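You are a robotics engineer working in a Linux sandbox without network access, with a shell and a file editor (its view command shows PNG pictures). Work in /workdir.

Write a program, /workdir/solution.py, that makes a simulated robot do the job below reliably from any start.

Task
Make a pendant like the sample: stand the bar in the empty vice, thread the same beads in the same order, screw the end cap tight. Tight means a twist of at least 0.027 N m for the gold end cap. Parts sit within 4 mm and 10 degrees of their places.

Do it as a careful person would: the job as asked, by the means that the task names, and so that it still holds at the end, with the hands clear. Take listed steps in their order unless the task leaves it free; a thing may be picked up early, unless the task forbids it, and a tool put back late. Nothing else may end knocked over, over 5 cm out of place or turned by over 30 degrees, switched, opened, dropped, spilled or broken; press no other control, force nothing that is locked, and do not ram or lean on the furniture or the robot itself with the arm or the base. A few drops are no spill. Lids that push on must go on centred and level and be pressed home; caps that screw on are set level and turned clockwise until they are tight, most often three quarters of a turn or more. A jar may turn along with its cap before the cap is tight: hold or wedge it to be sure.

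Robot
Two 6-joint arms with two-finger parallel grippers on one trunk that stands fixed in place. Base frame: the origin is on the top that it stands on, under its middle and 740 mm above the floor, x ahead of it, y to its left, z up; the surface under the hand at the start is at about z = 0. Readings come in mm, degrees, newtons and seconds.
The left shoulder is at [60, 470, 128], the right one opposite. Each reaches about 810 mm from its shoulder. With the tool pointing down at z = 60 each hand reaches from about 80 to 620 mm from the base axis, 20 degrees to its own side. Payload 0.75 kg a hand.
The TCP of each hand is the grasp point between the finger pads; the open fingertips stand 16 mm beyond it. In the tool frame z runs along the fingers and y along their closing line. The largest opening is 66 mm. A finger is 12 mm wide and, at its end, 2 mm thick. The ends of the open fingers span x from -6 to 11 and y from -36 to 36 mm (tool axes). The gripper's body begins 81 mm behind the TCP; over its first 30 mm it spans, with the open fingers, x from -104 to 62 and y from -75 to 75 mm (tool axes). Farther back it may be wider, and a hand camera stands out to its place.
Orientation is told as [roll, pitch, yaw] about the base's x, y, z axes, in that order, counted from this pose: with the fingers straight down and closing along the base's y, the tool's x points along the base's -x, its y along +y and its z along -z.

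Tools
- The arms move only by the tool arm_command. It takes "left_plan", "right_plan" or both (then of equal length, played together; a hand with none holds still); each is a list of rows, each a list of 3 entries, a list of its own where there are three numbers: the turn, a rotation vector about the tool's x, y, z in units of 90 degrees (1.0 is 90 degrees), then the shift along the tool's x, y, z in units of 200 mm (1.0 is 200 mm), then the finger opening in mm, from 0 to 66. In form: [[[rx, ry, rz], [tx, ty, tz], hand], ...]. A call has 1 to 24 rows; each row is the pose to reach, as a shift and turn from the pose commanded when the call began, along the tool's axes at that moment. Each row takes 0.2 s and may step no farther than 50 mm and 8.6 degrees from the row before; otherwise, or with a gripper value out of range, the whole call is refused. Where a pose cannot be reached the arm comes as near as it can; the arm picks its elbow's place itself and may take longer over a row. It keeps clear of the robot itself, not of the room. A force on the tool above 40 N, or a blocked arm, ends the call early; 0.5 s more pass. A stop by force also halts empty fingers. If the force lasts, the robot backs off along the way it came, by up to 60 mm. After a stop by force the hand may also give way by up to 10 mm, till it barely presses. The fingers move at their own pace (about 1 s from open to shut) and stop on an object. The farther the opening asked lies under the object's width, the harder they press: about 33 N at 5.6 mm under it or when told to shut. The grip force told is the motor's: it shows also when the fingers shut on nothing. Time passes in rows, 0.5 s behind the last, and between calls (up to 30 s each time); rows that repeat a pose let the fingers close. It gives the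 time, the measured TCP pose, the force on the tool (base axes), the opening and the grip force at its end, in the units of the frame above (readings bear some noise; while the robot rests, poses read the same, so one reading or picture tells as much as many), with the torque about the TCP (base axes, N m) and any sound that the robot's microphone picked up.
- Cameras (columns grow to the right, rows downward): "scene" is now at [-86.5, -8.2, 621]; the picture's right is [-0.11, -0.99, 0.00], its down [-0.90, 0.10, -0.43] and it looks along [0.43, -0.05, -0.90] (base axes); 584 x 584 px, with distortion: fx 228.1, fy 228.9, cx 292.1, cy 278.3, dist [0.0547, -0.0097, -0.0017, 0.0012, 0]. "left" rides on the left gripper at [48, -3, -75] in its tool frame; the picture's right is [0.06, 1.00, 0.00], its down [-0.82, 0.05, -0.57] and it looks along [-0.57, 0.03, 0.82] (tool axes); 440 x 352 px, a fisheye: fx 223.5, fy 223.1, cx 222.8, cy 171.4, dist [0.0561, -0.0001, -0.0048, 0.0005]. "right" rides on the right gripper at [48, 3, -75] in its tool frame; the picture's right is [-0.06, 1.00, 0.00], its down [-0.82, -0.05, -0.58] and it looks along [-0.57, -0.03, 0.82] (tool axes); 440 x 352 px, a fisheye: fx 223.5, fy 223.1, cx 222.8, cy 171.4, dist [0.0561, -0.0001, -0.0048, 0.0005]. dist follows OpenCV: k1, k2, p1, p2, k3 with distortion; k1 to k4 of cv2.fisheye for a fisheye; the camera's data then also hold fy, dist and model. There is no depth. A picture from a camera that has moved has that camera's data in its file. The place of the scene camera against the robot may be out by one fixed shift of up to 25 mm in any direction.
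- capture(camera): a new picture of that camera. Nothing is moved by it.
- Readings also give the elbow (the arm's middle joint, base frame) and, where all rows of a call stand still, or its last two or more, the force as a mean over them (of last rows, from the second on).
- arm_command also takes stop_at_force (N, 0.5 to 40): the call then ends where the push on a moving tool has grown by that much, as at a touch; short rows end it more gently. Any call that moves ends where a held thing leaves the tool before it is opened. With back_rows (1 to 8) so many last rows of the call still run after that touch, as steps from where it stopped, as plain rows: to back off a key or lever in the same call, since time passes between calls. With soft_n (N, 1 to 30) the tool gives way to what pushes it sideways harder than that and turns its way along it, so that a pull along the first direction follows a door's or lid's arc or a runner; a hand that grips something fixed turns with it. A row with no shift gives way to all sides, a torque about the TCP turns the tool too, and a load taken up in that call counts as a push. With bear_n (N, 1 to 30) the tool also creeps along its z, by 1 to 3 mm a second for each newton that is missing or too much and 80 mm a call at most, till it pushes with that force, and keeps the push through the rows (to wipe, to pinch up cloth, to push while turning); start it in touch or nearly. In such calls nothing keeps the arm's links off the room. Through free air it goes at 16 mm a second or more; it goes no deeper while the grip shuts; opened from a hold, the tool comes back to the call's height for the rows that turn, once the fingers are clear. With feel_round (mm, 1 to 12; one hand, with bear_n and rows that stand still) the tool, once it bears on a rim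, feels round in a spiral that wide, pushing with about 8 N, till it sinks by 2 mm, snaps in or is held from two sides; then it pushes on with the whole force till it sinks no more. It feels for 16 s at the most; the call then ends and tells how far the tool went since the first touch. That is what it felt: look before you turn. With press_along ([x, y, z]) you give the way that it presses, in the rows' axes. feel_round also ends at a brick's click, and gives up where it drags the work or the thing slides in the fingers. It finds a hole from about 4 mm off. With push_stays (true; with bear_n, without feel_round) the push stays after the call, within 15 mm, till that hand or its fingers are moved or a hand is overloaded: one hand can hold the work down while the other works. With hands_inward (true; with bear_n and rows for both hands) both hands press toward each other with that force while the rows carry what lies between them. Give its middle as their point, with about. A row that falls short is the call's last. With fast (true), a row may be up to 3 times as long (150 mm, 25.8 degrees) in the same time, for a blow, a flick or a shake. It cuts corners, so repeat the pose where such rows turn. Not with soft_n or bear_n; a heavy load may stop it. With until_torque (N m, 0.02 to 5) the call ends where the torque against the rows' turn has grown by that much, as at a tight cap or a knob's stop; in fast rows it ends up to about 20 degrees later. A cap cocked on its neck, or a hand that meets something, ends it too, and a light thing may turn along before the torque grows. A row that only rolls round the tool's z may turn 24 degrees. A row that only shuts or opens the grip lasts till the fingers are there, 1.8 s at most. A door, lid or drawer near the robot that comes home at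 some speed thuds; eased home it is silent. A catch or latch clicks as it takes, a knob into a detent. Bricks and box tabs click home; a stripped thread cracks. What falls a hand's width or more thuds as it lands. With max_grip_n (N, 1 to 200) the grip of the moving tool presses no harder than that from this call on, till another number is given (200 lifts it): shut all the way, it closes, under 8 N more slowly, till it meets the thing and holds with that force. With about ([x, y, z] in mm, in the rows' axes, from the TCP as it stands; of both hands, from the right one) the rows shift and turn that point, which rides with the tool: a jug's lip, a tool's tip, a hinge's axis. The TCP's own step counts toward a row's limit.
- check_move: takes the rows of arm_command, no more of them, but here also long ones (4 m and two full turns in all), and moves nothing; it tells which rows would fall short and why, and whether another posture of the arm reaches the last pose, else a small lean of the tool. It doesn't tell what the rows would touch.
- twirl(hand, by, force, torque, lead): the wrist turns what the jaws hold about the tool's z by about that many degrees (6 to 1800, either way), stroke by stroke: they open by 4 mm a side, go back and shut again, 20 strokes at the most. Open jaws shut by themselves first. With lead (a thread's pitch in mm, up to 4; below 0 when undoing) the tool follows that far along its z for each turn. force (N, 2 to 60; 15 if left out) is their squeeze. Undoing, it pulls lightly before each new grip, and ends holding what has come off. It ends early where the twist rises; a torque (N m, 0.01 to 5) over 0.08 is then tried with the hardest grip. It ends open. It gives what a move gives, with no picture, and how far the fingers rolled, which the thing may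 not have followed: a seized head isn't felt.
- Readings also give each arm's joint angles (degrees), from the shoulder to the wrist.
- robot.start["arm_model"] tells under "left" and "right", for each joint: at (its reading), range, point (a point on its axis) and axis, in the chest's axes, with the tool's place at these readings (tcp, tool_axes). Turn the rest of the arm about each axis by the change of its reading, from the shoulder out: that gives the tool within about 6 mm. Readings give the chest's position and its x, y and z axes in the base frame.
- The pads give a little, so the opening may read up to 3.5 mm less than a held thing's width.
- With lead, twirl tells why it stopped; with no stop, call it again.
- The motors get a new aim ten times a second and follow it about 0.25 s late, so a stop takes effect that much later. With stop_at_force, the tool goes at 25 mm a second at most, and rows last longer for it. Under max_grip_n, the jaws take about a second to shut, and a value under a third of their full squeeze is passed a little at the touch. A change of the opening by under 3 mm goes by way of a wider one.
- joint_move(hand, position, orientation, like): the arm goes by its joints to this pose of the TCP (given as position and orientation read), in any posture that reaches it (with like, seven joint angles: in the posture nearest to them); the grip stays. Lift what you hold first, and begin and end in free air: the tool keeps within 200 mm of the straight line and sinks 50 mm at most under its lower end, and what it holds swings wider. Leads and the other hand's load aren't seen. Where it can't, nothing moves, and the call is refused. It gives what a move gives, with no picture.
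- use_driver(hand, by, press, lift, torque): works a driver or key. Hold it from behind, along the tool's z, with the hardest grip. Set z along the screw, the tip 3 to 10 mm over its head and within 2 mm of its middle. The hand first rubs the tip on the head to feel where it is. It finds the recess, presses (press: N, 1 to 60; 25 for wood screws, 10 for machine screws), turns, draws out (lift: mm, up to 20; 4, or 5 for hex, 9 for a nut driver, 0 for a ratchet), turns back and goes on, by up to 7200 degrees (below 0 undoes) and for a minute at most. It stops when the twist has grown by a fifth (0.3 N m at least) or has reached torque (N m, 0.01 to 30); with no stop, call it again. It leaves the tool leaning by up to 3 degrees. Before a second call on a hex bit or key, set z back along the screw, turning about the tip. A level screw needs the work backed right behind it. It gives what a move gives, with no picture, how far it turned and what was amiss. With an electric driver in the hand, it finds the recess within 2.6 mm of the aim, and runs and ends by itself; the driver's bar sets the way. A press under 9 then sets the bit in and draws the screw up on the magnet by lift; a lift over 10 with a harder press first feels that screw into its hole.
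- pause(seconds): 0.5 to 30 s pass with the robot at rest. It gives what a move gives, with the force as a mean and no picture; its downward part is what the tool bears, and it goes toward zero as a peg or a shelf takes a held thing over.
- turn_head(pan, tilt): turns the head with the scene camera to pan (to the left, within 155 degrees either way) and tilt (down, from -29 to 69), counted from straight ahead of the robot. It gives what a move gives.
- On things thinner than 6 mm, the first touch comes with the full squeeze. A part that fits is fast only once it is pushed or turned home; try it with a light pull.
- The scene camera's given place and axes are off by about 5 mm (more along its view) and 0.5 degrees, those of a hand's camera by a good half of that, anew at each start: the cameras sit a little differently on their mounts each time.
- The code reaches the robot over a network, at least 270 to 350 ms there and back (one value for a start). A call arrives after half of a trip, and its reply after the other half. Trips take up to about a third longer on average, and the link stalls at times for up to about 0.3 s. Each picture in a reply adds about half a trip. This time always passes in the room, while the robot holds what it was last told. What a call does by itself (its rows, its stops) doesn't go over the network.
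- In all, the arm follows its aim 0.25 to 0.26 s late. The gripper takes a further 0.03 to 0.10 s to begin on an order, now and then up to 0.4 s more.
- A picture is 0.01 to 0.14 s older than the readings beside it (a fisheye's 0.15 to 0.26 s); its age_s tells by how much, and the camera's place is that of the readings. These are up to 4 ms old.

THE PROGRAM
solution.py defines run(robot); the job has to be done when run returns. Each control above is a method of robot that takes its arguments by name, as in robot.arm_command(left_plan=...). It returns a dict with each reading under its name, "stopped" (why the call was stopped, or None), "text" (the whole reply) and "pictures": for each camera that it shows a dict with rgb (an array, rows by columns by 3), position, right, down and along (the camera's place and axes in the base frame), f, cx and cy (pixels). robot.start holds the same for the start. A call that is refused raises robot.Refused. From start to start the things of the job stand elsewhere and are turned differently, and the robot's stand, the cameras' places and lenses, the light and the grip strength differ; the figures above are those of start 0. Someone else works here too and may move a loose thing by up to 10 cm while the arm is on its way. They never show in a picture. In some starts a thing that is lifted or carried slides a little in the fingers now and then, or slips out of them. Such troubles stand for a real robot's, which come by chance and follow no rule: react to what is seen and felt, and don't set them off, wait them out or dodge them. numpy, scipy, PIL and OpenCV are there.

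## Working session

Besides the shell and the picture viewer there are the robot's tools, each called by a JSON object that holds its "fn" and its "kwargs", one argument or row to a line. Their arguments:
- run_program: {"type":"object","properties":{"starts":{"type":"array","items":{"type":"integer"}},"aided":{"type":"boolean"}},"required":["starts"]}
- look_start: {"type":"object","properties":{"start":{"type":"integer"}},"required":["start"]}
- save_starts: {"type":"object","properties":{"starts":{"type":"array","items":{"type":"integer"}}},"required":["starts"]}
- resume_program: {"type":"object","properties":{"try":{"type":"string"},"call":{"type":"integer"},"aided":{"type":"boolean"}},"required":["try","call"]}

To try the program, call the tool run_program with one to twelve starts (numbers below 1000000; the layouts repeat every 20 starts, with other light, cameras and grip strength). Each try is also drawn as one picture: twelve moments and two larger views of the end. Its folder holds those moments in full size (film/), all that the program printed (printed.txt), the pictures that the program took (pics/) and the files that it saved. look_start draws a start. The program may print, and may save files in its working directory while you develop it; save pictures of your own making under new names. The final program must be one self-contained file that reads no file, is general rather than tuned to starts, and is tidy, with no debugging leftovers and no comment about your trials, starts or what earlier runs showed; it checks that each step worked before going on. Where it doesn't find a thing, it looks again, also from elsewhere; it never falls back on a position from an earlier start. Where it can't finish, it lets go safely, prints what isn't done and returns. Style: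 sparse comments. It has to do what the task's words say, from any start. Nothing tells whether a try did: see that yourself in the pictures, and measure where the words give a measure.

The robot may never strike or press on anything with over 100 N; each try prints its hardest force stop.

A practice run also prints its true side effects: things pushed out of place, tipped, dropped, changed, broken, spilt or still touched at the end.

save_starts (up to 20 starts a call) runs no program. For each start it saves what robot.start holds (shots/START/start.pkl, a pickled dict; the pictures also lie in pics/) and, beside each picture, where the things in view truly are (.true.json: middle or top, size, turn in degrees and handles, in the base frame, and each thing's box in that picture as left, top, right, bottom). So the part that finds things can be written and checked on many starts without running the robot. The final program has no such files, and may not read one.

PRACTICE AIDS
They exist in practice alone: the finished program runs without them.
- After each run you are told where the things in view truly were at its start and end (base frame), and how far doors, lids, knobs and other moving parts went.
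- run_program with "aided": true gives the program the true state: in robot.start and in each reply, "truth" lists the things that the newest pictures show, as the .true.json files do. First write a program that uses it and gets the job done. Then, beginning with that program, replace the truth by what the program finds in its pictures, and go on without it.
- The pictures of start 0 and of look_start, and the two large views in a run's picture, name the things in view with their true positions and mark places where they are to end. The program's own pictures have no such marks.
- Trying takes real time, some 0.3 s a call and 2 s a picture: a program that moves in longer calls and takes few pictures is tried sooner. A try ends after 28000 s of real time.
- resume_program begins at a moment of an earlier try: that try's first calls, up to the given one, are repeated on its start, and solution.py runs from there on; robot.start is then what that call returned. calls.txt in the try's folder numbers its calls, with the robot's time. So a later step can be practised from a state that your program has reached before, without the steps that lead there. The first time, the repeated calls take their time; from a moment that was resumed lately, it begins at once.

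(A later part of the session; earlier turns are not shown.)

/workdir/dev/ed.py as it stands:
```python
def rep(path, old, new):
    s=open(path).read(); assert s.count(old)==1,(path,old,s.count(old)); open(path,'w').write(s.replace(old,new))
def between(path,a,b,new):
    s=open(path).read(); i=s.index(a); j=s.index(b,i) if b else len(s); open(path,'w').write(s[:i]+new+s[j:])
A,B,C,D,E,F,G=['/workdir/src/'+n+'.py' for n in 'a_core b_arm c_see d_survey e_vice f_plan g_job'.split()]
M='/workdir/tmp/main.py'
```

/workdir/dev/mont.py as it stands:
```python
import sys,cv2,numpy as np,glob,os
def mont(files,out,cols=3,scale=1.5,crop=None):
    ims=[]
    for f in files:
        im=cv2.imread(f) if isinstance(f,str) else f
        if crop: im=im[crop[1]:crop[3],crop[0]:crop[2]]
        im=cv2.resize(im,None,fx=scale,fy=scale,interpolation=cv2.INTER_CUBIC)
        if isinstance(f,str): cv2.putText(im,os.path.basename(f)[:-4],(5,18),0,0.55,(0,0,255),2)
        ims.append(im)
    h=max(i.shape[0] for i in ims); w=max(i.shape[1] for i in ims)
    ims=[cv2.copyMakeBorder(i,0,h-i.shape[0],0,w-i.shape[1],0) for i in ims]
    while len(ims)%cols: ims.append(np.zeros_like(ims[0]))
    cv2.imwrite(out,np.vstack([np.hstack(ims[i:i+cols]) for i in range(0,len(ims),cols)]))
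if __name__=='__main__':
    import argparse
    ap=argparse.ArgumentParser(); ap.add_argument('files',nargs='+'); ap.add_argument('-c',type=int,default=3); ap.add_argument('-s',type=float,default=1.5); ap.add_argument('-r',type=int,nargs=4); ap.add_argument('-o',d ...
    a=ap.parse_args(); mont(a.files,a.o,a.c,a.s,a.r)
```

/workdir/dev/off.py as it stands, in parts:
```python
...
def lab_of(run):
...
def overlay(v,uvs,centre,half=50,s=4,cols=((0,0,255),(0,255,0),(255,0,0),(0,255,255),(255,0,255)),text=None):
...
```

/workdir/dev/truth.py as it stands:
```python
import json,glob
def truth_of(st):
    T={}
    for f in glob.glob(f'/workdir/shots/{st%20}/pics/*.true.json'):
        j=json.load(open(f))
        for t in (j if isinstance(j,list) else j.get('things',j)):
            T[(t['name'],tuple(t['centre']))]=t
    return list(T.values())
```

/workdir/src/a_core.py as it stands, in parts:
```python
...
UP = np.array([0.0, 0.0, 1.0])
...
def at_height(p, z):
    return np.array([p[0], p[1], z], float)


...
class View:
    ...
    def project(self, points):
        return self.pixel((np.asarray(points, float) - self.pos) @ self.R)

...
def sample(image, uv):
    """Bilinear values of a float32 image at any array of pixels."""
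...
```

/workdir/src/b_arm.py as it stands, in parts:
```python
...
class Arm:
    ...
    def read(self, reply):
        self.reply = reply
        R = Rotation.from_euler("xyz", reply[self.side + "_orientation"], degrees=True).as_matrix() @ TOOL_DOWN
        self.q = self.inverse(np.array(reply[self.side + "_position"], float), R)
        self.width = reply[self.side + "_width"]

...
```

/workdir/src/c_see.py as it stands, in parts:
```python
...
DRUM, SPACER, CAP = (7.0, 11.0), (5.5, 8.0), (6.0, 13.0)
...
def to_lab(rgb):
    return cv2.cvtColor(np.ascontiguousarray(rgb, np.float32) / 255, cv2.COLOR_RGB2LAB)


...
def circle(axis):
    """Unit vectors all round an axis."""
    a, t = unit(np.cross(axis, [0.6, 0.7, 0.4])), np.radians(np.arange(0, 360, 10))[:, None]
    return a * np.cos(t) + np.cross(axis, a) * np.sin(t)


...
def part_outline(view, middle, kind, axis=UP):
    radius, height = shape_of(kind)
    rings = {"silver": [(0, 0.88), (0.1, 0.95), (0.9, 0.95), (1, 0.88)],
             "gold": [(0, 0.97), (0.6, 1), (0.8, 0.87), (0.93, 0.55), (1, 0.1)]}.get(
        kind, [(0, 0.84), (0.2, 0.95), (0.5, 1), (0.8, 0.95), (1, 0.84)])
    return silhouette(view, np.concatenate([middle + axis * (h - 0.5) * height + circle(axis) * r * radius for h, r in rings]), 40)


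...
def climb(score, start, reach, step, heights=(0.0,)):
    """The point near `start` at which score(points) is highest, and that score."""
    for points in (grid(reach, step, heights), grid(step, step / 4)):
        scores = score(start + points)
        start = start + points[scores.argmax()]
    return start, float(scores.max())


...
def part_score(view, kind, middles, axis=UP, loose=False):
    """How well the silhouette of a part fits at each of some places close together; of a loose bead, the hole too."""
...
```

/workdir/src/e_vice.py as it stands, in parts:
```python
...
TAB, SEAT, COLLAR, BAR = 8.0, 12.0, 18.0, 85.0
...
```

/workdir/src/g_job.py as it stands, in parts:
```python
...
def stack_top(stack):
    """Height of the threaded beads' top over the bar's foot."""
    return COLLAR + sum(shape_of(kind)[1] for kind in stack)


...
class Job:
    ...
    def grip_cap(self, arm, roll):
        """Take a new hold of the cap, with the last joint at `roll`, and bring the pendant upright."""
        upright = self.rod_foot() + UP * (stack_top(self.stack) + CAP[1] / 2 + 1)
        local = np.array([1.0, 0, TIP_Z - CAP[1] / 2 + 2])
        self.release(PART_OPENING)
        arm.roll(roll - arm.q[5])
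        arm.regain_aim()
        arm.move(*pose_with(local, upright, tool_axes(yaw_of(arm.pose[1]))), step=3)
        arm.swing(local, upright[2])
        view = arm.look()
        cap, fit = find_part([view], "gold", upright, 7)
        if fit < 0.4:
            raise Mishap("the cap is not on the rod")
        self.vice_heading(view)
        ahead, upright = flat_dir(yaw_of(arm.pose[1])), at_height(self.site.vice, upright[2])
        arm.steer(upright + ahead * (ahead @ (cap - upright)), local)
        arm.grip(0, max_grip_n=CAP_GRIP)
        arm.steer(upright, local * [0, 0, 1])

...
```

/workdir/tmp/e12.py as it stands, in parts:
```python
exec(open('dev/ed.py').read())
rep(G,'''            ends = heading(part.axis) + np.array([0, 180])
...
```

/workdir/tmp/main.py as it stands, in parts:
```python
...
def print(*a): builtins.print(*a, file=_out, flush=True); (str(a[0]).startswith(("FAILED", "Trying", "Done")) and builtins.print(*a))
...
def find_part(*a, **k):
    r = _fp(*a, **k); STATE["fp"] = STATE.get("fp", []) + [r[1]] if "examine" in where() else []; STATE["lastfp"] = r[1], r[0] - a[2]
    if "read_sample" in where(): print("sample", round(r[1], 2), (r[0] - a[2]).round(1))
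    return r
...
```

```bash
cd /workdir; cat runs/038_start96/out.txt | cut -c1-230 | grep -v "^    push"
```

```text
parts [('silver', 171), ('silver', 154), ('orange', 149), ('gold', 139), ('purple', 124), ('green', 124), ('teal', 124), ('blue', 99), ('pink', 99)] vice [  94.22 -338.22   29.7    71.12   13.33   -0.23]
sample 2.16 [-0.4 -2.5  0. ]
sample 1.58 [-0.6 -1.   0. ]
The sample, from the vice up: silver, teal, purple, orange, blue, silver
vice 22 [ 177.11 -358.12   22.81   81.3    -0.     -0.  ] [ 177 -359   12] y-98 t0
bar plan right 90 lean 10
  grip stand_bar/take_bar 1.6 32.6
vice 25 [ 177.3  -358.18   22.75   83.57   -0.      0.  ] [ 177 -359   12] y-98 t0
  seen 27 [ 8.4   0.15 39.82] swivel 9 twist 1 1.4 yaw -97 [ 166 -347   80] y-97 t16 [ 177.3 -358.2   22.7   83.6]
  peck 80 -7.5 [ 4.2 -7.2 -0.1] 3.5>3.0 2.1>1.4 0.2>0.5 -1.0>0.3 -2.2>0.1
  seen 29 [ 7.79  0.15 39.97] swivel 8 twist 0 1.0 yaw -96 [ 166 -348   80] y-96 t16 [ 177.3 -359.    22.7   82.3]
  peck 99 0 [ 2.9 -0.8  3.4] 8.0>7.7 3.5>2.5 1.7>1.4 0.2>-0.5 -1.7>-2.0 -3.2>-3.4
  slide 2.0 [ 178 -357   53] y-97 t2
stations {'right': (0, 45)}
  rod 33 [ 3.5 -1.  73. ] 0.95 [ 179 -357   54] y-97 t2
examine 35 r (45, 0, 0, 28.0) silver True [358. -97.   4.] up 1.72 [358 -97   4] y-64 t0 [283 117   4] y-63 t0
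  grip thread/fetch/pick 9.2 32.8
  peck 39 [0.8 0.4] IN  4.8 rod [ 3.1 -1.  73. ] 0.9 load [ 3.2  0.4 14.1] | 76.0>75.8 74.1>73.7 71.9>71.9 70.2>70.1 68.4>68.2
  off_rod 40 0.8 [ 3.3  0.4 14.1]
  threaded True 0.86 [ 0.2 -0.4  0. ] [ 177 -357   34] y-65 t0 [283 117   4] y-63 t0
examine 46 r (45, 0, 0, 28.0) teal True [ 321.4 -208.6    5.5] up 3.41 [ 321 -209    6] y-154 t0
  grip thread/fetch/pick 12.4 33.3
  peck 50 [1.1 0.6] IN  4.9 rod [-0.3 -0.7 73.5] 1.0 load [ 2.5  0.3 11.9] | 76.5>75.5 74.6>74.4 72.7>72.2 70.5>70.2 68.5>68.6
  off_rod 51 0.1 [ 2.5  0.3 11.9]
  threaded True 1.46 [0.2 0.1 0. ] [ 177 -356   44] y-159 t0
examine 57 r (30, 0, 0, 28.0) purple True [ 377.2 -243.7    5.5] up 3.72 [ 378 -244    6] y133 t0
  grip thread/fetch/pick 12.8 32.7
  peck 61 [0.6 1.9] out 0.7 rod [-0.1 -0.3 73.5] 0.8 load [ 2.2  0.1 11.6] | 76.5>75.4 75.3>75.4 73.7>73.4 71.7>73.1 71.4>72.8
  peck 64 [0.9 0.5] IN  5.7 rod [ 0.1 -0.5 73.5] 0.9 load [ 2.   0.2 11.6] | 76.5>77.0 75.5>75.1 73.4>73.5 71.8>71.4 69.7>69.2 67.5>67.8
  off_rod 65 0.7 [ 2.2  0.2 11.6]
  threaded True 2.14 [ 0.1 -0.2  0. ] [ 177 -357   55] y155 t0
examine 71 r (60, 0, 0, 28.0) orange True [ 300.3 -142.6    5.5] up 3.32 [ 300 -142    6] y144 t0
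  grip thread/fetch/pick 13.2 32.8
  peck 75 [0.7 0.4] IN  6.6 rod [ 0.3 -0.6 73. ] 0.7 load [ 2.5  0.2 12. ] | 76.0>75.9 74.2>73.9 72.3>72.2 70.5>70.9 69.2>69.2 67.5>66.4
  off_rod 76 1.0 [ 2.6  0.2 12. ]
  threaded True 1.96 [ 0.4 -0.1  0. ] [ 178 -357   66] y109 t0
examine 82 r (135, 0, 0, 28.0) blue True [   9.8 -149.6    5.5] up 3.44 [  10 -150    6] y-106 t0
  grip thread/fetch/pick 12.8 33.0
  peck 86 [ 1.1 -0.6] IN  4.8 rod [ 0.3 -0.5 73.5] 0.7 load [ 1.5  0.1 12.5] | 76.5>76.8 74.8>74.8 73.1>72.6 70.9>70.3 68.6>68.7
  off_rod 87 1.0 [ 1.   0.5 12.5]
  threaded True 2.09 [-0.1  0.2  0. ] [ 177 -356   77] y150 t0
examine 93 l (-60, 0, 0, 28.0) silver True [283.4 115.9   4. ] up 2.23 [283 117   4] y-63 t0
  grip thread/fetch/pick 9.6 33.0
  down silver [282. -39.   4.] -1
examine 95 r (60, 0, 0, 28.0) silver True [279.8 -38.5   4. ] up 1.58 [279 -38   4] y-70 t0
  grip thread/fetch/pick 9.6 33.0
  peck 99 [0.4 0.7] IN  4.9 rod [ 0.1 -0.5 74. ] 0.6 load [ 2.5  0.2 12.9] | 77.0>76.6 76.1>76.2 74.5>74.2 72.5>72.0 70.3>70.9 69.2>69.1
  off_rod 100 0.3 [ 2.7  0.4 12.9]
  threaded True 1.85 [0.4 0.4 0. ] [ 178 -356   86] y-84 t0
examine 106 l (-60, 0, 0, 28.0) gold True [221.  157.3   6.5] up 1.38 [220 158   6] y-9 t0
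  grip close/fetch/pick 10.4 32.6
  down gold [122. -81.  18.] 0
examine 108 r (60, 0, 0, 28.0) gold True [120.6 -78.2  18.5] up 1.87 [120 -79  18] y-33 t0
  grip close/fetch/pick 10.4 33.5
  followed 0.9000000000000001 [-3.8   3.38 -0.26]
  caught True [ 175 -355  103] y-53 t1
  peck 114 [0.8 0.4] IN  3.7 rod [-0.7 -1.1 72.5] 1.0 load [ 0.8  0.3 10.8] | 70.3>70.6 68.9>68.7 67.0>68.4 66.7>68.3 79.3>80.2 74.8>75.3
  grip close/screw/grip_cap 8.8 22.7
  stroke 548 -149 1.3 [5.4 0.1 0. ] [ 176 -357   99] y-53 t0 [ 177 -356   12] y-98 t0
   turn False 0:82.2/-0.09 289:81.3/0.05 [ 173 -362  100] y18 t3 [ 174 -357   12] y-98 t0
  grip close/screw/grip_cap 10.8 22.4
  stroke 565 -149 1.4 [-1.5 -0.4  0. ] [ 173 -356   99] y18 t0 [ 174 -357   12] y-98 t0
   turn False 289:81.0/-0.10 577:80.7/0.03 [ 173 -356   99] y93 t1 [ 174 -357   12] y-98 t0
  grip close/screw/grip_cap 10.8 23.4
  stroke 582 -149 1.5 [-1.1 -1.   0. ] [ 173 -357   99] y93 t0 [ 174 -357   12] y-98 t0
   turn False 577:81.3/-0.13 866:80.2/0.10 [ 175 -356   98] y163 t0 [ 174 -357   12] y-98 t0
  grip close/screw/grip_cap 10.8 23.2
  stroke 596 -149 1.5 [-2.9  0.1  0. ] [ 171 -356   98] y164 t2 [ 174 -357   12] y-98 t0
   turn False 866:81.2/-0.10 1156:81.3/0.08 [ 174 -356   98] y-126 t1 [ 174 -357   12] y-98 t0
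  grip close/screw/grip_cap 10.8 23.2
  stroke 610 -149 1.5 [-0.9 -0.1  0. ] [ 173 -356   98] y-125 t1 [ 174 -357   12] y-98 t0
   turn False 1156:80.5/-0.06 1339:81.3/0.11 1347:81.5/0.09 1356:81.8/0.08 1364:81.8/0.06 1371:80.4/0.13 1380:82.1/0.10 1387:81.1/0.13 1396:80.8/0.10 1404:81.7/0.06 1411:82.0/0.12 1420:82.4/0.09 1427:82.7/0.15 1436:80.2/0.10 1443:
  grip close/screw/grip_cap 10.8 19.4
  stroke 650 -149 1.7 [-0.6 -0.8  0. ] [ 174 -357   97] y-50 t0 [ 174 -357   12] y-99 t0
   turn True 1443:80.8/-0.08 1450:81.0/0.20 1458:78.6/0.14 1467:74.1/0.13 [ 175 -357   98] y-62 t0 [ 174 -357   12] y-105 t0
  tighten 708 0.05 False turned 1467 [0.11 0.11 0.06 0.18 0.15 0.07 0.09 0.19 0.13 0.13 0.12 0.13 0.18 0.19 0.16 0.17 0.05 0.04 0.13 0.15] 0.08 74.4 [ 175 -357   97] y-63 t1 [ 174 -357   12] y-106 t0
  !! 721 arm_command stopped in row 2 (right hand): the held thing left the tool; the commanded pose is now the measured one [] close/screw/grip_cap
Trying again: stopped in row 2 (right hand): the held thing left the tool; the commanded pose is now the measured one
  threaded True 1.46 [-3.8  0.5  2. ] [ 171 -356   97] y-59 t3
  grip close/screw/grip_cap 10.8 22.5
  stroke 751 -149 1.6 [-3.9  0.   0. ] [ 171 -356   97] y-59 t3 [ 174 -357   12] y-106 t0
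   turn True 1467:74.4/0.15 1467:74.1/-0.09 1467:73.9/-0.08 1475:70.4/0.10 1482:63.4/0.19 [ 176 -356   98] y-74 t1 [ 175 -356   12] y-117 t0
  tighten 807 0.04 True turned 1482 [ 0.14  0.12  0.15  0.13  0.14  0.12  0.15  0.16  0.14  0.1   0.09  0.18  0.14  0.08  0.13 -0.04  0.13  0.12  0.14  0.13] 0.079 54.6 [ 176 -357   97] y-82 t0 [ 176 -356   12] y-125 t0
  threaded True 1.52 [ 0.1 -0.5  2. ] [ 176 -356   97] y-80 t0
Done: the cap took a twist of 0.040 N m.
```

```bash
cd /workdir; cat runs/038_start77/out.txt | cut -c1-230 | grep -v "^    push"; grep -h -B3 -A2 "askew" runs/038_start78/out.txt | cut -c1-230;  grep -h off_rod runs/038*/out.txt | awk '{printf "%s ", $3}'
```

```text
parts [('purple', 224), ('blue', 199), ('green', 174), ('silver', 174), ('silver', 163), ('pink', 155), ('teal', 149), ('orange', 149), ('gold', 51)] vice [230.25 196.08  23.77  50.19   0.    -0.  ]
sample 2.67 [2.1 1.8 0. ]
sample 2.09 [1.5 1.5 0. ]
The sample, from the vice up: silver, teal, purple, orange, blue, silver
vice 17 [230.86 196.78  23.75  49.     0.    -0.  ] [231 196  12] y-129 t0
bar plan left -90 lean 10
  grip stand_bar/take_bar 1.6 26.5
vice 20 [230.74 196.8   23.68  48.79  -0.    -0.  ] [231 196  12] y-129 t0
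  seen 22 [ 6.7   0.3  39.91] swivel 11 twist -3 1.3 yaw 52 [249 193  81] y-131 t16 [230.7 196.8  23.7  48.8]
  peck 68 -7.5 [ 3.1 -9.9  0. ] 3.5>2.4 1.2>0.3 -0.9>0.1 -2.1>0.1 -3.3>-0.0
  seen 24 [ 6.71  0.3  39.88] swivel 11 twist -4 1.3 yaw 52 [247 194  80] y-128 t16 [230.8 196.3  23.5  50.7]
  peck 90 0 [ 5.  -0.1  3.2] 8.0>6.4 3.5>3.0 2.1>-0.0 -1.2>-2.0 -3.2>-3.2
  slide 0.0 [232 195  53] y-130 t2
stations {'left': (0, -60)}
  rod 28 [-0.6  0.5 73. ] 1.05 [230 197  54] y-130 t0
examine 30 r (45, 0, 0, 28.0) silver True [ 341.8 -146.3    4. ] up 1.25 [ 343 -146    4] y89 t0 [218 108  16] y-92 t0
  grip thread/fetch/pick 10.0 26.7
  down silver [180. -79.  16.] 0
examine 32 l (-75, 0, 0, 28.0) silver True [180.6 -77.9  16. ] up 2.18 [179 -79  16] y117 t0
  grip thread/fetch/pick 9.6 27.1
  peck 36 [ 3.1 -0.5] IN  9.6 rod [-0.9  0.3 73. ] 0.9 load [ 2.1  0.2 11. ] | 76.0>76.2 70.5>73.7 67.0>69.6 64.5>63.4
  off_rod 37 6.5 [ 0.8  0.  11. ]
Trying again: the silver bead is beside the rod
  down silver [180. -59.  16.] -1
  threaded False 0.08 [-1.  -0.9  0. ] [178 -58  16] y124 t0
examine 43 l (-75, 0, 0, 28.0) silver True [179.4 -56.9  16. ] up 2.28 [178 -58  16] y124 t0
  grip thread/fetch/pick 9.6 26.8
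  peck 47 [0.5 0.1] IN  9.4 rod [-3.5  2.4 73. ] 1.1 load [ 2.7  0.2 13.3] | 76.0>76.6 70.5>70.1 64.5>63.6
  off_rod 48 0.4 [ 3.2  0.2 13.3]
  threaded True 1.17 [ 0.8 -0.8  0. ] [230 200  34] y141 t3
examine 54 r (60, 0, 0, 28.0) teal True [337.5 -86.8   5.5] up 3.48 [338 -87   6] y-114 t0
  grip thread/fetch/pick 13.2 26.7
  down teal [360.  -0.   6.] 0
examine 56 l (-60, 0, 0, 28.0) teal True [361.2   0.1   5.5] up 3.03 [360  -1   6] y-116 t0
  grip thread/fetch/pick 12.8 27.2
  peck 60 [ 1.  -0.6] IN  10.5 rod [ 2.5 -2.3 73. ] 0.8 load [ 2.5  0.3 13.8] | 76.0>76.7 70.5>70.8 64.5>62.5
  off_rod 61 1.3 [ 2.2  0.1 13.8]
  threaded True 1.33 [ 0.9 -1.4  0. ] [230 199  44] y-118 t3
examine 67 l (-60, 0, 0, 28.0) purple True [149.3  25.8  17.5] up 3.21 [148  25  18] y42 t0
  grip thread/fetch/pick 12.8 26.9
  peck 71 [ 2.2 -0. ] out 3.0 rod [ 2.8 -2.4 73. ] 0.9 load [ 2.2  0.4 11.9] | 76.0>75.0 70.5>73.0 66.4>70.4 64.5>70.1 64.5>70.0
Trying again: the purple part sits askew in the fingers
  down purple [198. -81.  18.] 14
  threaded False 0.61 [1.5 1.1 0. ] [198 -79  18] y38 t0
examine 80 l (-75, 0, 0, 28.0) purple True [199.3 -78.4  17.5] up 2.99 [198 -79  18] y38 t0
  pick failed 341 [ 0.6 -0.9  5. ]
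sought purple [('blue', 199, [468.0, 55.0, 6.0]), ('green', 174, [157.0, -148.0, 18.0]), ('silver', 163, [218.0, 108.0, 16.0]), ('pink', 155, [206.0, -192.0, 18.0]), ('orange', 149, [386.0, 54.0, 6.0]), ('gold', 51, [135.0, -182.0
examine 86 l (-105, 0, 0, 28.0) purple True [199.3 -78.7  17.5] up 3.13 [198 -79  18] y38 t0
  grip thread/fetch/pick 13.2 26.5
  peck 90 [-0.5 -0.4] IN  8.6 rod [ 2.7 -2.1 73.5] 0.8 load [ 3.1  0.4 12.9] | 83.0>79.9 76.5>77.3 71.0>70.1 65.0>64.9
  off_rod 91 0.5 [ 2.9  0.3 12.9]
  threaded True 1.79 [-0.2 -0.6  0. ] [228 200  55] y84 t0
examine 97 l (-45, 0, 0, 28.0) orange True [387.9  54.5   5.5] up 3.06 [388  54   6] y92 t0
  grip thread/fetch/pick 13.2 27.0
  peck 101 [-0.  -0.4] IN  9.4 rod [-0.2  0.3 73. ] 0.6 load [ 3.6  0.4 12. ] | 76.0>75.9 70.5>71.3 64.9>63.6
  off_rod 102 0.8 [ 3.5  0.  12. ]
  threaded True 1.75 [ 0.8 -0.8  0. ] [230 200  66] y78 t2
examine 108 l (-45, 0, 0, 28.0) blue True [468.7  54.3   5.5] up 3.62 [468  54   6] y-127 t0
  grip thread/fetch/pick 13.2 26.9
  peck 112 [-0.1 -0.4] IN  9.2 rod [ 1.9 -1.4 73. ] 0.5 load [ 6.2  0.3 16.5] | 76.0>75.5 70.5>70.8 64.5>63.8
  off_rod 113 0.3 [ 6.   0.  16.5]
  threaded True 1.83 [ 0.6 -0.2  0. ] [229 200  77] y-140 t0
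examine 119 l (0, -24, -2.5, 28.0) silver True [219.2 108.2  16. ] up 1.9 [229 201  34] y141 t0 [218 108  16] y-92 t0
  grip thread/fetch/pick 10.0 26.9
  down silver [345. 143.   4.] -24
examine 121 l (-45, 0, 0, 28.0) silver True [341.2 140.2   4. ] up 2.02 [341 140   4] y-141 t0
  grip thread/fetch/pick 9.6 26.8
  peck 125 [ 1.3 -1.5] IN  4.9 rod [-0.3  0.2 73.5] 0.6 load [ 1.8  0.3 14.4] | 76.5>74.8 71.0>71.7 65.3>70.9 65.0>68.6
Trying again: the silver part sits askew in the fingers
  down silver [200. -80.  16.] 15
  threaded False 1.02 [0.2 1.5 0. ] 
examine 132 l (-45, 0, 0, 28.0) silver True [198.1 -76.   16. ] up 1.97 [198 -77  16] y170 t0
  grip thread/fetch/pick 9.6 27.1
  peck 136 [-0.3 -0. ] IN  7.8 rod [ 0.3 -0.1 74. ] 0.7 load [ 1.1  0.  16.2] | 77.0>76.8 71.5>71.6 65.5>66.2
  off_rod 137 0.6 [ 1.2  0.4 16.2]
  threaded True 1.85 [ 1.2 -0.8  0. ] [230 199  86] y161 t2
examine 143 r (75, 0, 0, 28.0) gold True [ 136.1 -179.3   18.5] up 2.23 [ 136 -180   18] y-51 t0
  grip close/fetch/pick 10.8 26.9
  down gold [202. -58.  18.] 0
examine 145 l (-75, 0, 0, 28.0) gold True [202.2 -58.2  18.5] up 2.1 [201 -59  18] y-55 t0
  grip close/fetch/pick 10.4 26.9
  followed 1.0 [4.3  1.47 0.24]
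  caught True [232 198 102] y-44 t2
  peck 151 [-1.6 -1.3] IN  3.1 rod [ 1.6 -1.1 73.5] 0.7 load [-1.   0.4 10.3] | 71.0>70.8 65.0>70.2 65.0>69.4 80.4>77.6 82.4>81.2 75.9>76.9
  grip close/screw/grip_cap 10.4 26.9
  stroke 703 -154 1.2 [ 1.6 -1.9  0. ] [232 197  99] y-44 t3 [228 200  12] y-129 t0
   turn False 0:50.6/-0.06 290:51.1/0.05 [231 201 100] y28 t2 [228 200  12] y-129 t0
  grip close/screw/grip_cap 0.0 18.9
  stroke 721 -154 1.4 [ 0.4 -6.9  0. ] [226 202  99] y30 t2 [228 200  12] y-129 t0
   turn False 290:51.2/-0.10 579:51.2/0.08 [242 192 100] y30 t11 [229 199  14] y-129 t5
  grip close/screw/grip_cap 10.4 27.5
  stroke 738 -154 1.4 [3.1 1.1 0. ] [233 198  99] y31 t3 [229 201  12] y-130 t0
   turn False 579:50.1/-0.12 868:50.2/0.09 [231 201  99] y99 t2 [229 201  12] y-130 t0
  grip close/screw/grip_cap 10.8 26.4
  stroke 754 -154 1.2 [-0.5  0.8  0. ] [229 200  99] y100 t0 [229 201  12] y-130 t0
   turn False 868:50.4/-0.03 1156:50.4/0.10 [232 200  99] y173 t2 [229 201  12] y-130 t0
  grip close/screw/grip_cap 10.8 27.1
  stroke 766 -154 1.2 [ 1.9 -0.8  0. ] [232 199  98] y174 t2 [229 201  12] y-130 t0
   turn False 1156:50.2/-0.01 1340:51.2/0.11 1348:51.5/0.13 1356:49.6/0.10 1364:51.0/0.08 1372:50.4/0.10 1380:50.8/0.13 1388:50.6/0.14 1396:50.5/0.10 1404:49.8/0.11 1412:50.2/0.05 1420:49.9/0.09 1428:50.5/0.10 1436:50.5/0.08 1444:
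  grip close/screw/grip_cap 10.8 27.0
  stroke 806 -154 1.4 [-0.5  0.8  0. ] [229 201  98] y-113 t0 [229 201  12] y-130 t0
   turn False 1444:50.1/-0.09 1451:51.2/0.12 1459:50.4/0.08 1467:49.9/0.07 1475:50.0/0.12 1483:49.4/0.09 1491:49.5/0.13 1499:50.1/0.12 1507:50.0/0.04 1515:50.0/0.09 1523:50.7/0.08 1531:50.2/0.07 1540:50.0/0.05 1547:50.0/0.04 1555:
  tighten 930 0.045 False turned 1731 [0.2  0.22 0.14 0.13 0.17 0.19 0.17 0.11 0.2  0.09 0.13 0.15 0.15 0.08 0.2  0.14 0.2  0.2  0.13 0.08] 0.106 48.9 [231 199  97] y-46 t2 [229 200  12] y-131 t0
  grip close/screw/grip_cap 10.8 26.3
  stroke 942 -154 1.5 [-0.1  0.4  0. ] [229 200  97] y-44 t0 [229 200  12] y-131 t0
   turn True 1731:48.9/0.08 1731:49.5/-0.09 1739:46.2/0.11 1747:40.7/0.12 [230 197  98] y-55 t3 [231 201  12] y-139 t0
  tighten 998 0.04 False turned 1747 [0.14 0.16 0.15 0.14 0.18 0.2  0.13 0.13 0.17 0.12 0.13 0.16 0.18 0.15 0.11 0.17 0.13 0.19 0.15 0.14] 0.112 39.4 [231 197  97] y-56 t3 [231 201  12] y-141 t0
  grip close/screw/grip_cap 10.4 26.9
  stroke 1013 -154 1.2 [ 1.9 -2.8  0. ] [233 198  97] y-52 t3 [231 201  12] y-141 t0
   turn True 1747:39.4/0.14 1747:39.5/-0.06 1754:37.6/0.16 1762:36.7/0.13 1771:32.4/0.09 [231 200  97] y-64 t1 [232 201  12] y-148 t0
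  tighten 1071 0.055 False turned 1771 [0.13 0.18 0.18 0.13 0.12 0.18 0.18 0.17 0.16 0.17 0.17 0.2  0.2  0.18 0.16 0.15 0.18 0.16 0.15 0.2 ] 0.114 30.6 [231 200  97] y-65 t0 [232 201  12] y-149 t0
  threaded True 1.54 [-0.4  0.   2. ] [232 201  97] y-63 t0
Done: the cap took a twist of 0.055 N m.
examine 76 l (-60, 0, 0, 28.0) blue True [319.7  -0.5   5.5] up 3.5 [319  -1   6] y127 t0
  grip thread/fetch/pick 13.3 25.0
  peck 80 [0.6 0.6] IN  6.2 rod [ 0.1 -0.5 73. ] 0.4 load [ 3.8  0.7 12.5] | 76.0>75.7 70.5>73.3 67.8>72.9 67.5>66.8
Trying again: the blue part sits askew in the fingers
  down blue [384.   1.   6.] 15
  threaded False 0.71 [-1.5  2.1  0. ] [379   0   6] y138 t0
3.2 0.2 0.1 0.9 0.2 1.7 0.4 0.2 0.3 1.1 0.4 1.6 6.5 0.4 1.3 0.5 0.8 0.3 0.6 1.2 0.5 1.4 1.3 0.4 0.9 2.7 1.0 0.8 0.8 1.1 1.8 0.8 0.1 0.7 1.0 1.0 0.3 
```

```bash
cd /workdir; cat > tmp/t_gc.py <<'E'
import sys; exec(open('dev/off.py').read())
ims=[]
for run in sys.argv[1:]:
    arms,views,conv=lab_of(run); D=pickle.load(open(f'runs/{run}/log.pkl','rb'))
    vice=[n for n in D['notes'] if 'vice' in n][-2]['vice']
    for i,v in enumerate(views):
        if not v.tag.endswith('grip_cap'): continue
        tv=[t for t in v.truth if t['name'].startswith('bead vice')][0]; tc=[t for t in v.truth if t['name'].startswith('gold')][0]
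        up=at_height(conv(tv['centre']),vice[2]-SEAT+stack_top(['silver']*2+['blue']*4)+CAP[1]/2+1)
        cap,fit=find_part([v],'gold',up,7); c2,f2=find_part([v],'gold',at_height(conv(tc['centre']),up[2]),1.5)
        print(run,i,(cap-up).round(1),round(fit,2),'near truth',(c2-up).round(1),round(f2,2),'truth',(conv(tc['centre'])-up).round(1))
        uv,_=part_outline(v,cap,'gold'); uv2,_=part_outline(v,c2,'gold')
        ims.append(overlay(v,[uv[::2],uv2[1::2]],uv2.mean(0),half=45,s=3,text=f'{run[-2:]} {i}'))
ims+= [ims[0]*0]*(-len(ims)%5)
cv2.imwrite('tmp/m.png',np.vstack([np.hstack(ims[k:k+5]) for k in range(0,len(ims),5)]))
E
python tmp/t_gc.py 038_start77 038_start96
```

```text
038_start77 151 [ 3.  -1.5  0. ] 1.2 near truth [ 3.  -1.5  0. ] 1.2 truth [ 4.  -3.   2.2]
038_start77 153 [ 1.  -6.9  0. ] 1.4 near truth [-2.9  3.1  0. ] 1.26 truth [-2.   2.   2.2]
038_start77 155 [ 3.  -1.5  0. ] 1.34 near truth [ 3.  -1.4  0. ] 1.34 truth [ 4.  -3.   2.2]
038_start77 157 [-0.2  0.1  0. ] 1.22 near truth [-0.3  0.1  0. ] 1.22 truth [-0.  -1.   2.2]
038_start77 159 [ 2.4 -1.5  0. ] 1.23 near truth [ 2.4 -1.5  0. ] 1.22 truth [ 3.  -2.   1.2]
038_start77 174 [-0.1  0.   0. ] 1.33 near truth [-0.1  0.   0. ] 1.33 truth [0.  0.  1.2]
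038_start77 212 [-0.2  0.2  0. ] 1.45 near truth [-0.2  0.2  0. ] 1.45 truth [0.  0.  0.2]
038_start77 216 [ 2.1 -2.6  0. ] 1.21 near truth [ 2.1 -2.6  0. ] 1.21 truth [ 2.  -3.   0.2]
038_start96 114 [5.6 0.4 0. ] 1.31 near truth [-1.5 -1.1  0. ] 1.23 truth [-1.  -1.   3.3]
038_start96 116 [-1.4  0.   0. ] 1.45 near truth [-1.4  0.   0. ] 1.45 truth [-1.   1.   3.3]
038_start96 118 [-0.9 -0.5  0. ] 1.5 near truth [-0.9 -0.5  0. ] 1.5 truth [-1.   0.   3.3]
038_start96 120 [-2.5  0.6  0. ] 1.51 near truth [-2.5  0.6  0. ] 1.51 truth [-3.   1.   2.3]
038_start96 122 [7.  1.6 0. ] 1.47 near truth [-0.4  0.3  0. ] 1.49 truth [-1.   1.   2.3]
038_start96 137 [-0.2 -0.5  0. ] 1.69 near truth [-0.2 -0.5  0. ] 1.69 truth [0.  0.  1.3]
038_start96 142 [ 0.4 -0.4  0. ] 1.43 near truth [ 0.4 -0.4  0. ] 1.43 truth [ 1.  -0.   1.3]
038_start96 147 [-3.2  1.   0. ] 1.56 near truth [-3.3  1.   0. ] 1.56 truth [-3.   1.   1.3]
```

View /workdir/tmp/m.png

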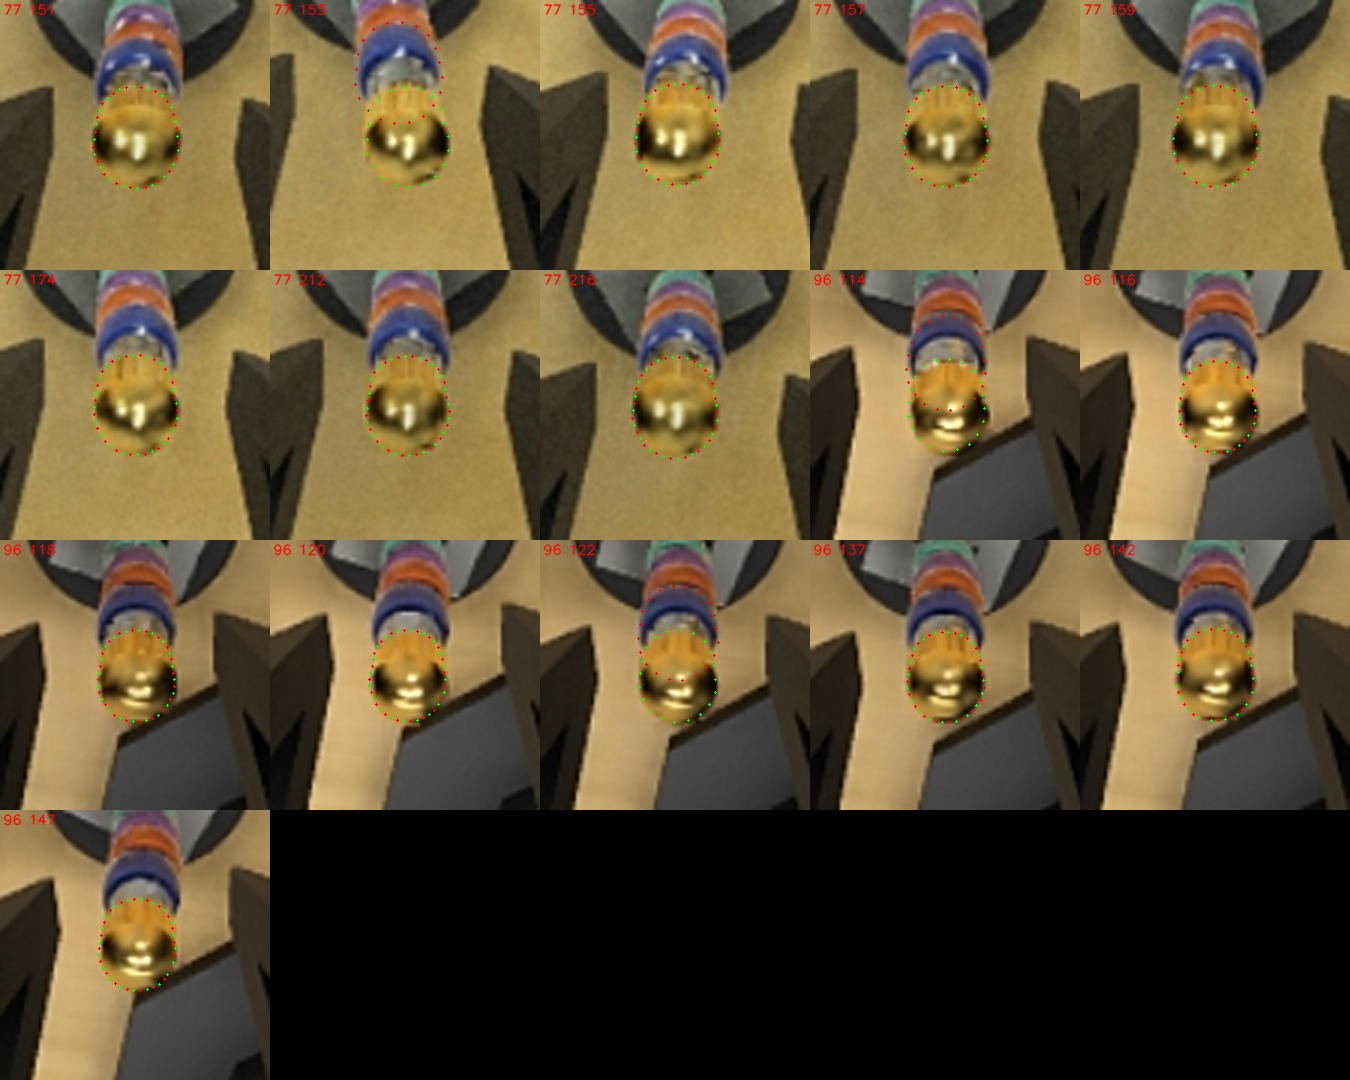

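```bash
cd /workdir; python - <<'E'
exec(open('dev/ed.py').read())
s=open(C).read()
s+='''

def find_cap(view, guess):
    """The cap on top of the beads, whose rims look like its own: all within its outline must be yellow."""
    yellow = np.clip(to_lab(view.rgb)[..., 2] / 30, -1, 1)
    inner = np.concatenate([4 * circle(UP)[::3] + UP * height for height in (-5, 0)])

    def score(middles):
        return part_score(view, "gold", middles) + 2 * (sample(yellow, view.project(middles[:, None] + inner)).mean(1) - 1)

    return climb(score, guess, 7, 0.5)
'''
open(C,'w').write(s)
rep(G,'cap, fit = find_part([view], "gold", upright, 7)','cap, fit = find_cap(view, upright)')
E
sed -i "s/cap,fit=find_part(\[v\],'gold',up,7)/cap,fit=find_cap(v,up); c0,f0=find_part([v],'gold',up,7)/; s/round(fit,2),'near/round(fit,2),'old',(c0-up).round(1),round(f0,2),'near/" tmp/t_gc.py; python tmp/t_gc.py 038_start{77,96,94,72,75,78} 035_start{62,71,74} | cut -c1-170
```

```text
038_start77 151 [ 3.  -1.5  0. ] 1.12 old [ 3.  -1.5  0. ] 1.2 near truth [ 3.  -1.5  0. ] 1.2 truth [ 4.  -3.   2.2]
038_start77 153 [-2.9  3.1  0. ] 1.16 old [ 1.  -6.9  0. ] 1.4 near truth [-2.9  3.1  0. ] 1.26 truth [-2.   2.   2.2]
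038_start77 155 [ 2.9 -1.4  0. ] 1.26 old [ 3.  -1.5  0. ] 1.34 near truth [ 3.  -1.4  0. ] 1.34 truth [ 4.  -3.   2.2]
038_start77 157 [-0.2  0.1  0. ] 1.16 old [-0.2  0.1  0. ] 1.22 near truth [-0.3  0.1  0. ] 1.22 truth [-0.  -1.   2.2]
038_start77 159 [ 2.4 -1.5  0. ] 1.12 old [ 2.4 -1.5  0. ] 1.23 near truth [ 2.4 -1.5  0. ] 1.22 truth [ 3.  -2.   1.2]
038_start77 174 [-0.1  0.   0. ] 1.26 old [-0.1  0.   0. ] 1.33 near truth [-0.1  0.   0. ] 1.33 truth [0.  0.  1.2]
038_start77 212 [-0.2  0.2  0. ] 1.33 old [-0.2  0.2  0. ] 1.45 near truth [-0.2  0.2  0. ] 1.45 truth [0.  0.  0.2]
038_start77 216 [ 2.1 -2.6  0. ] 1.11 old [ 2.1 -2.6  0. ] 1.21 near truth [ 2.1 -2.6  0. ] 1.21 truth [ 2.  -3.   0.2]
038_start96 114 [-1.5 -1.1  0. ] 1.13 old [5.6 0.4 0. ] 1.31 near truth [-1.5 -1.1  0. ] 1.23 truth [-1.  -1.   3.3]
038_start96 116 [-1.4  0.   0. ] 1.33 old [-1.4  0.   0. ] 1.45 near truth [-1.4  0.   0. ] 1.45 truth [-1.   1.   3.3]
038_start96 118 [-0.9 -0.5  0. ] 1.39 old [-0.9 -0.5  0. ] 1.5 near truth [-0.9 -0.5  0. ] 1.5 truth [-1.   0.   3.3]
038_start96 120 [-2.5  0.6  0. ] 1.38 old [-2.5  0.6  0. ] 1.51 near truth [-2.5  0.6  0. ] 1.51 truth [-3.   1.   2.3]
038_start96 122 [-0.4  0.2  0. ] 1.37 old [7.  1.6 0. ] 1.47 near truth [-0.4  0.3  0. ] 1.49 truth [-1.   1.   2.3]
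038_start96 137 [-0.1 -0.4  0. ] 1.55 old [-0.2 -0.5  0. ] 1.69 near truth [-0.2 -0.5  0. ] 1.69 truth [0.  0.  1.3]
038_start96 142 [ 0.4 -0.4  0. ] 1.29 old [ 0.4 -0.4  0. ] 1.43 near truth [ 0.4 -0.4  0. ] 1.43 truth [ 1.  -0.   1.3]
038_start96 147 [-3.2  1.   0. ] 1.44 old [-3.2  1.   0. ] 1.56 near truth [-3.3  1.   0. ] 1.56 truth [-3.   1.   1.3]
038_start94 122 [ 0.2 -0.4  0. ] 1.69 old [ 0.1 -0.5  0. ] 1.77 near truth [ 0.1 -0.5  0. ] 1.77 truth [1.  1.  3.3]
038_start94 124 [-4.8 -2.5  0. ] 1.97 old [-4.8 -2.5  0. ] 2.06 near truth [-4.7 -2.5  0. ] 2.06 truth [-4.  -2.   3.3]
038_start94 126 [-0.8 -0.1  0. ] 1.76 old [-0.8 -0.1  0. ] 1.85 near truth [-0.8 -0.1  0. ] 1.85 truth [0.  0.  3.3]
038_start94 128 [-0.2 -0.8  0. ] 1.83 old [-0.2 -0.8  0. ] 1.9 near truth [-0.2 -0.8  0. ] 1.9 truth [0.  0.  2.3]
038_start94 130 [-4.1 -2.1  0. ] 1.92 old [-4.1 -2.1  0. ] 2.06 near truth [-4.1 -2.1  0. ] 2.05 truth [-4.  -1.   2.3]
038_start94 145 [-0.1 -0.1  0. ] 1.74 old [-0.1 -0.1  0. ] 1.82 near truth [-0.1 -0.1  0. ] 1.82 truth [0.  0.  1.3]
038_start72 113 [2.  2.8 0. ] 1.92 old [2.  2.8 0. ] 2.03 near truth [2.  2.7 0. ] 2.03 truth [2. 2. 2.]
038_start72 115 [3.2 2.9 0. ] 1.94 old [3.2 2.9 0. ] 2.09 near truth [3.3 3.  0. ] 2.09 truth [3. 3. 2.]
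038_start72 117 [1.9 2.4 0. ] 1.75 old [1.9 2.5 0. ] 1.94 near truth [1.8 2.5 0. ] 1.95 truth [2. 2. 1.]
038_start72 119 [0.5 0.4 0. ] 1.83 old [0.5 0.4 0. ] 1.93 near truth [0.5 0.4 0. ] 1.93 truth [0. 0. 1.]
038_start72 121 [ 0.5 -0.4  0. ] 1.88 old [ 0.5 -0.4  0. ] 2.01 near truth [ 0.5 -0.4  0. ] 2.01 truth [0. 0. 1.]
038_start72 136 [3.2 2.6 0. ] 1.97 old [3.2 2.6 0. ] 2.08 near truth [3.3 2.6 0. ] 2.08 truth [3. 3. 0.]
038_start75 111 [0.4 2.5 0. ] 1.92 old [0.4 2.5 0. ] 1.99 near truth [0.4 2.5 0. ] 1.99 truth [0.  1.  2.6]
038_start75 113 [1.9 3.2 0. ] 2.03 old [2.  3.2 0. ] 2.07 near truth [2.  3.2 0. ] 2.07 truth [1.  2.  2.6]
038_start75 115 [-2.6 -1.6  0. ] 1.91 old [-2.6 -1.6  0. ] 1.93 near truth [-2.6 -1.7  0. ] 1.93 truth [-3.  -3.   1.6]
038_start75 117 [0.  0.9 0. ] 2.07 old [0.  0.9 0. ] 2.12 near truth [0.  0.9 0. ] 2.12 truth [0.  0.  1.6]
038_start75 119 [0.1 0.5 0. ] 2.17 old [0.1 0.5 0. ] 2.22 near truth [0.1 0.5 0. ] 2.22 truth [0.  0.  1.6]
038_start75 133 [0.5 0.1 0. ] 2.31 old [0.5 0.1 0. ] 2.34 near truth [0.5 0.1 0. ] 2.34 truth [0.  0.  0.6]
038_start75 142 [0.6 0.5 0. ] 2.15 old [0.6 0.5 0. ] 2.2 near truth [0.6 0.5 0. ] 2.2 truth [0.  0.  0.6]
038_start78 120 [-1.1  2.6  0. ] 1.35 old [-1.1  2.6  0. ] 1.43 near truth [-1.1  2.6  0. ] 1.43 truth [-1.   1.   2.2]
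038_start78 122 [-2.8  2.1  0. ] 1.54 old [-2.8  2.1  0. ] 1.56 near truth [-2.9  2.   0. ] 1.56 truth [-3.   0.   2.2]
038_start78 124 [-0.8  1.   0. ] 1.27 old [-0.8  1.   0. ] 1.33 near truth [-0.7  1.   0. ] 1.33 truth [-1.   0.   2.2]
038_start78 126 [-0.8  1.8  0. ] 1.52 old [-0.8  1.8  0. ] 1.6 near truth [-0.7  1.8  0. ] 1.6 truth [-1.   0.   1.2]
038_start78 128 [2.4 0.5 0. ] 1.52 old [2.4 0.5 0. ] 1.6 near truth [2.4 0.5 0. ] 1.6 truth [ 3.  -0.   1.2]
038_start78 143 [1.6 0.2 0. ] 1.75 old [1.6 0.2 0. ] 1.84 near truth [1.6 0.2 0. ] 1.84 truth [ 2.  -1.   0.2]
035_start62 111 [-2.1  2.1  0. ] 1.46 old [-2.1  2.1  0. ] 1.49 near truth [-2.1  2.2  0. ] 1.49 truth [-2.   1.   1.9]
035_start62 113 [2.8 0.1 0. ] 1.66 old [2.8 0.1 0. ] 1.68 near truth [2.8 0.  0. ] 1.68 truth [ 3.  -1.   1.9]
035_start62 115 [2.1 0.1 0. ] 1.67 old [2.1 0.1 0. ] 1.69 near truth [2.1 0.  0. ] 1.69 truth [ 3.  -1.   0.9]
035_start62 117 [-1.2  0.6  0. ] 1.55 old [-1.2  0.6  0. ] 1.56 near truth [-1.2  0.6  0. ] 1.56 truth [0.  0.  0.9]
035_start62 119 [ 0.4 -0.2  0. ] 1.67 old [ 0.4 -0.2  0. ] 1.7 near truth [0.3 0.  0. ] 1.7 truth [ 1.  -1.   0.9]
035_start62 135 [ 2.1 -0.5  0. ] 1.69 old [ 2.1 -0.5  0. ] 1.71 near truth [ 2.1 -0.5  0. ] 1.71 truth [ 3.  -1.  -0.1]
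035_start71 103 [ 2.  -0.5  0. ] 1.62 old [ 2.  -0.5  0. ] 1.66 near truth [ 2.  -0.5  0. ] 1.66 truth [4.  1.  3.9]
035_start71 105 [ 2.8 -0.2  0. ] 1.6 old [ 2.8 -0.2  0. ] 1.66 near truth [ 2.7 -0.2  0. ] 1.66 truth [4.  1.  3.9]
035_start71 107 [-5.6 -1.8  0. ] 2.14 old [-5.6 -1.8  0. ] 2.24 near truth [-5.6 -1.8  0. ] 2.24 truth [-4.  -1.   2.9]
035_start71 109 [-1.2 -1.   0. ] 1.83 old [-1.2 -1.   0. ] 1.9 near truth [-1.2 -1.   0. ] 1.9 truth [0.  0.  2.9]
035_start71 111 [-0.8 -0.5  0. ] 1.96 old [-0.8 -0.5  0. ] 2.02 near truth [-0.8 -0.5  0. ] 2.02 truth [0.  0.  2.9]
035_start74 153 [-1.  -0.5  0. ] 1.55 old [-1.  -0.5  0. ] 1.6 near truth [-1.  -0.5  0. ] 1.6 truth [0.  0.  2.7]
035_start74 155 [-0.9 -0.2  0. ] 1.52 old [-0.9 -0.2  0. ] 1.59 near truth [-0.9 -0.3  0. ] 1.59 truth [-0.   1.   2.7]
035_start74 157 [2.4 1.1 0. ] 1.47 old [2.4 1.1 0. ] 1.55 near truth [2.4 1.1 0. ] 1.55 truth [3.  2.  1.7]
035_start74 159 [0.  0.1 0. ] 1.64 old [0.  0.1 0. ] 1.7 near truth [-0.   0.1  0. ] 1.71 truth [1.  1.  1.7]
035_start74 161 [ 0.1 -0.2  0. ] 1.79 old [ 0.1 -0.2  0. ] 1.87 near truth [ 0.1 -0.2  0. ] 1.87 truth [0.  0.  1.7]
035_start74 177 [ 0.2 -0.6  0. ] 1.81 old [ 0.2 -0.6  0. ] 1.87 near truth [ 0.2 -0.6  0. ] 1.87 truth [0.  0.  0.7]
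```

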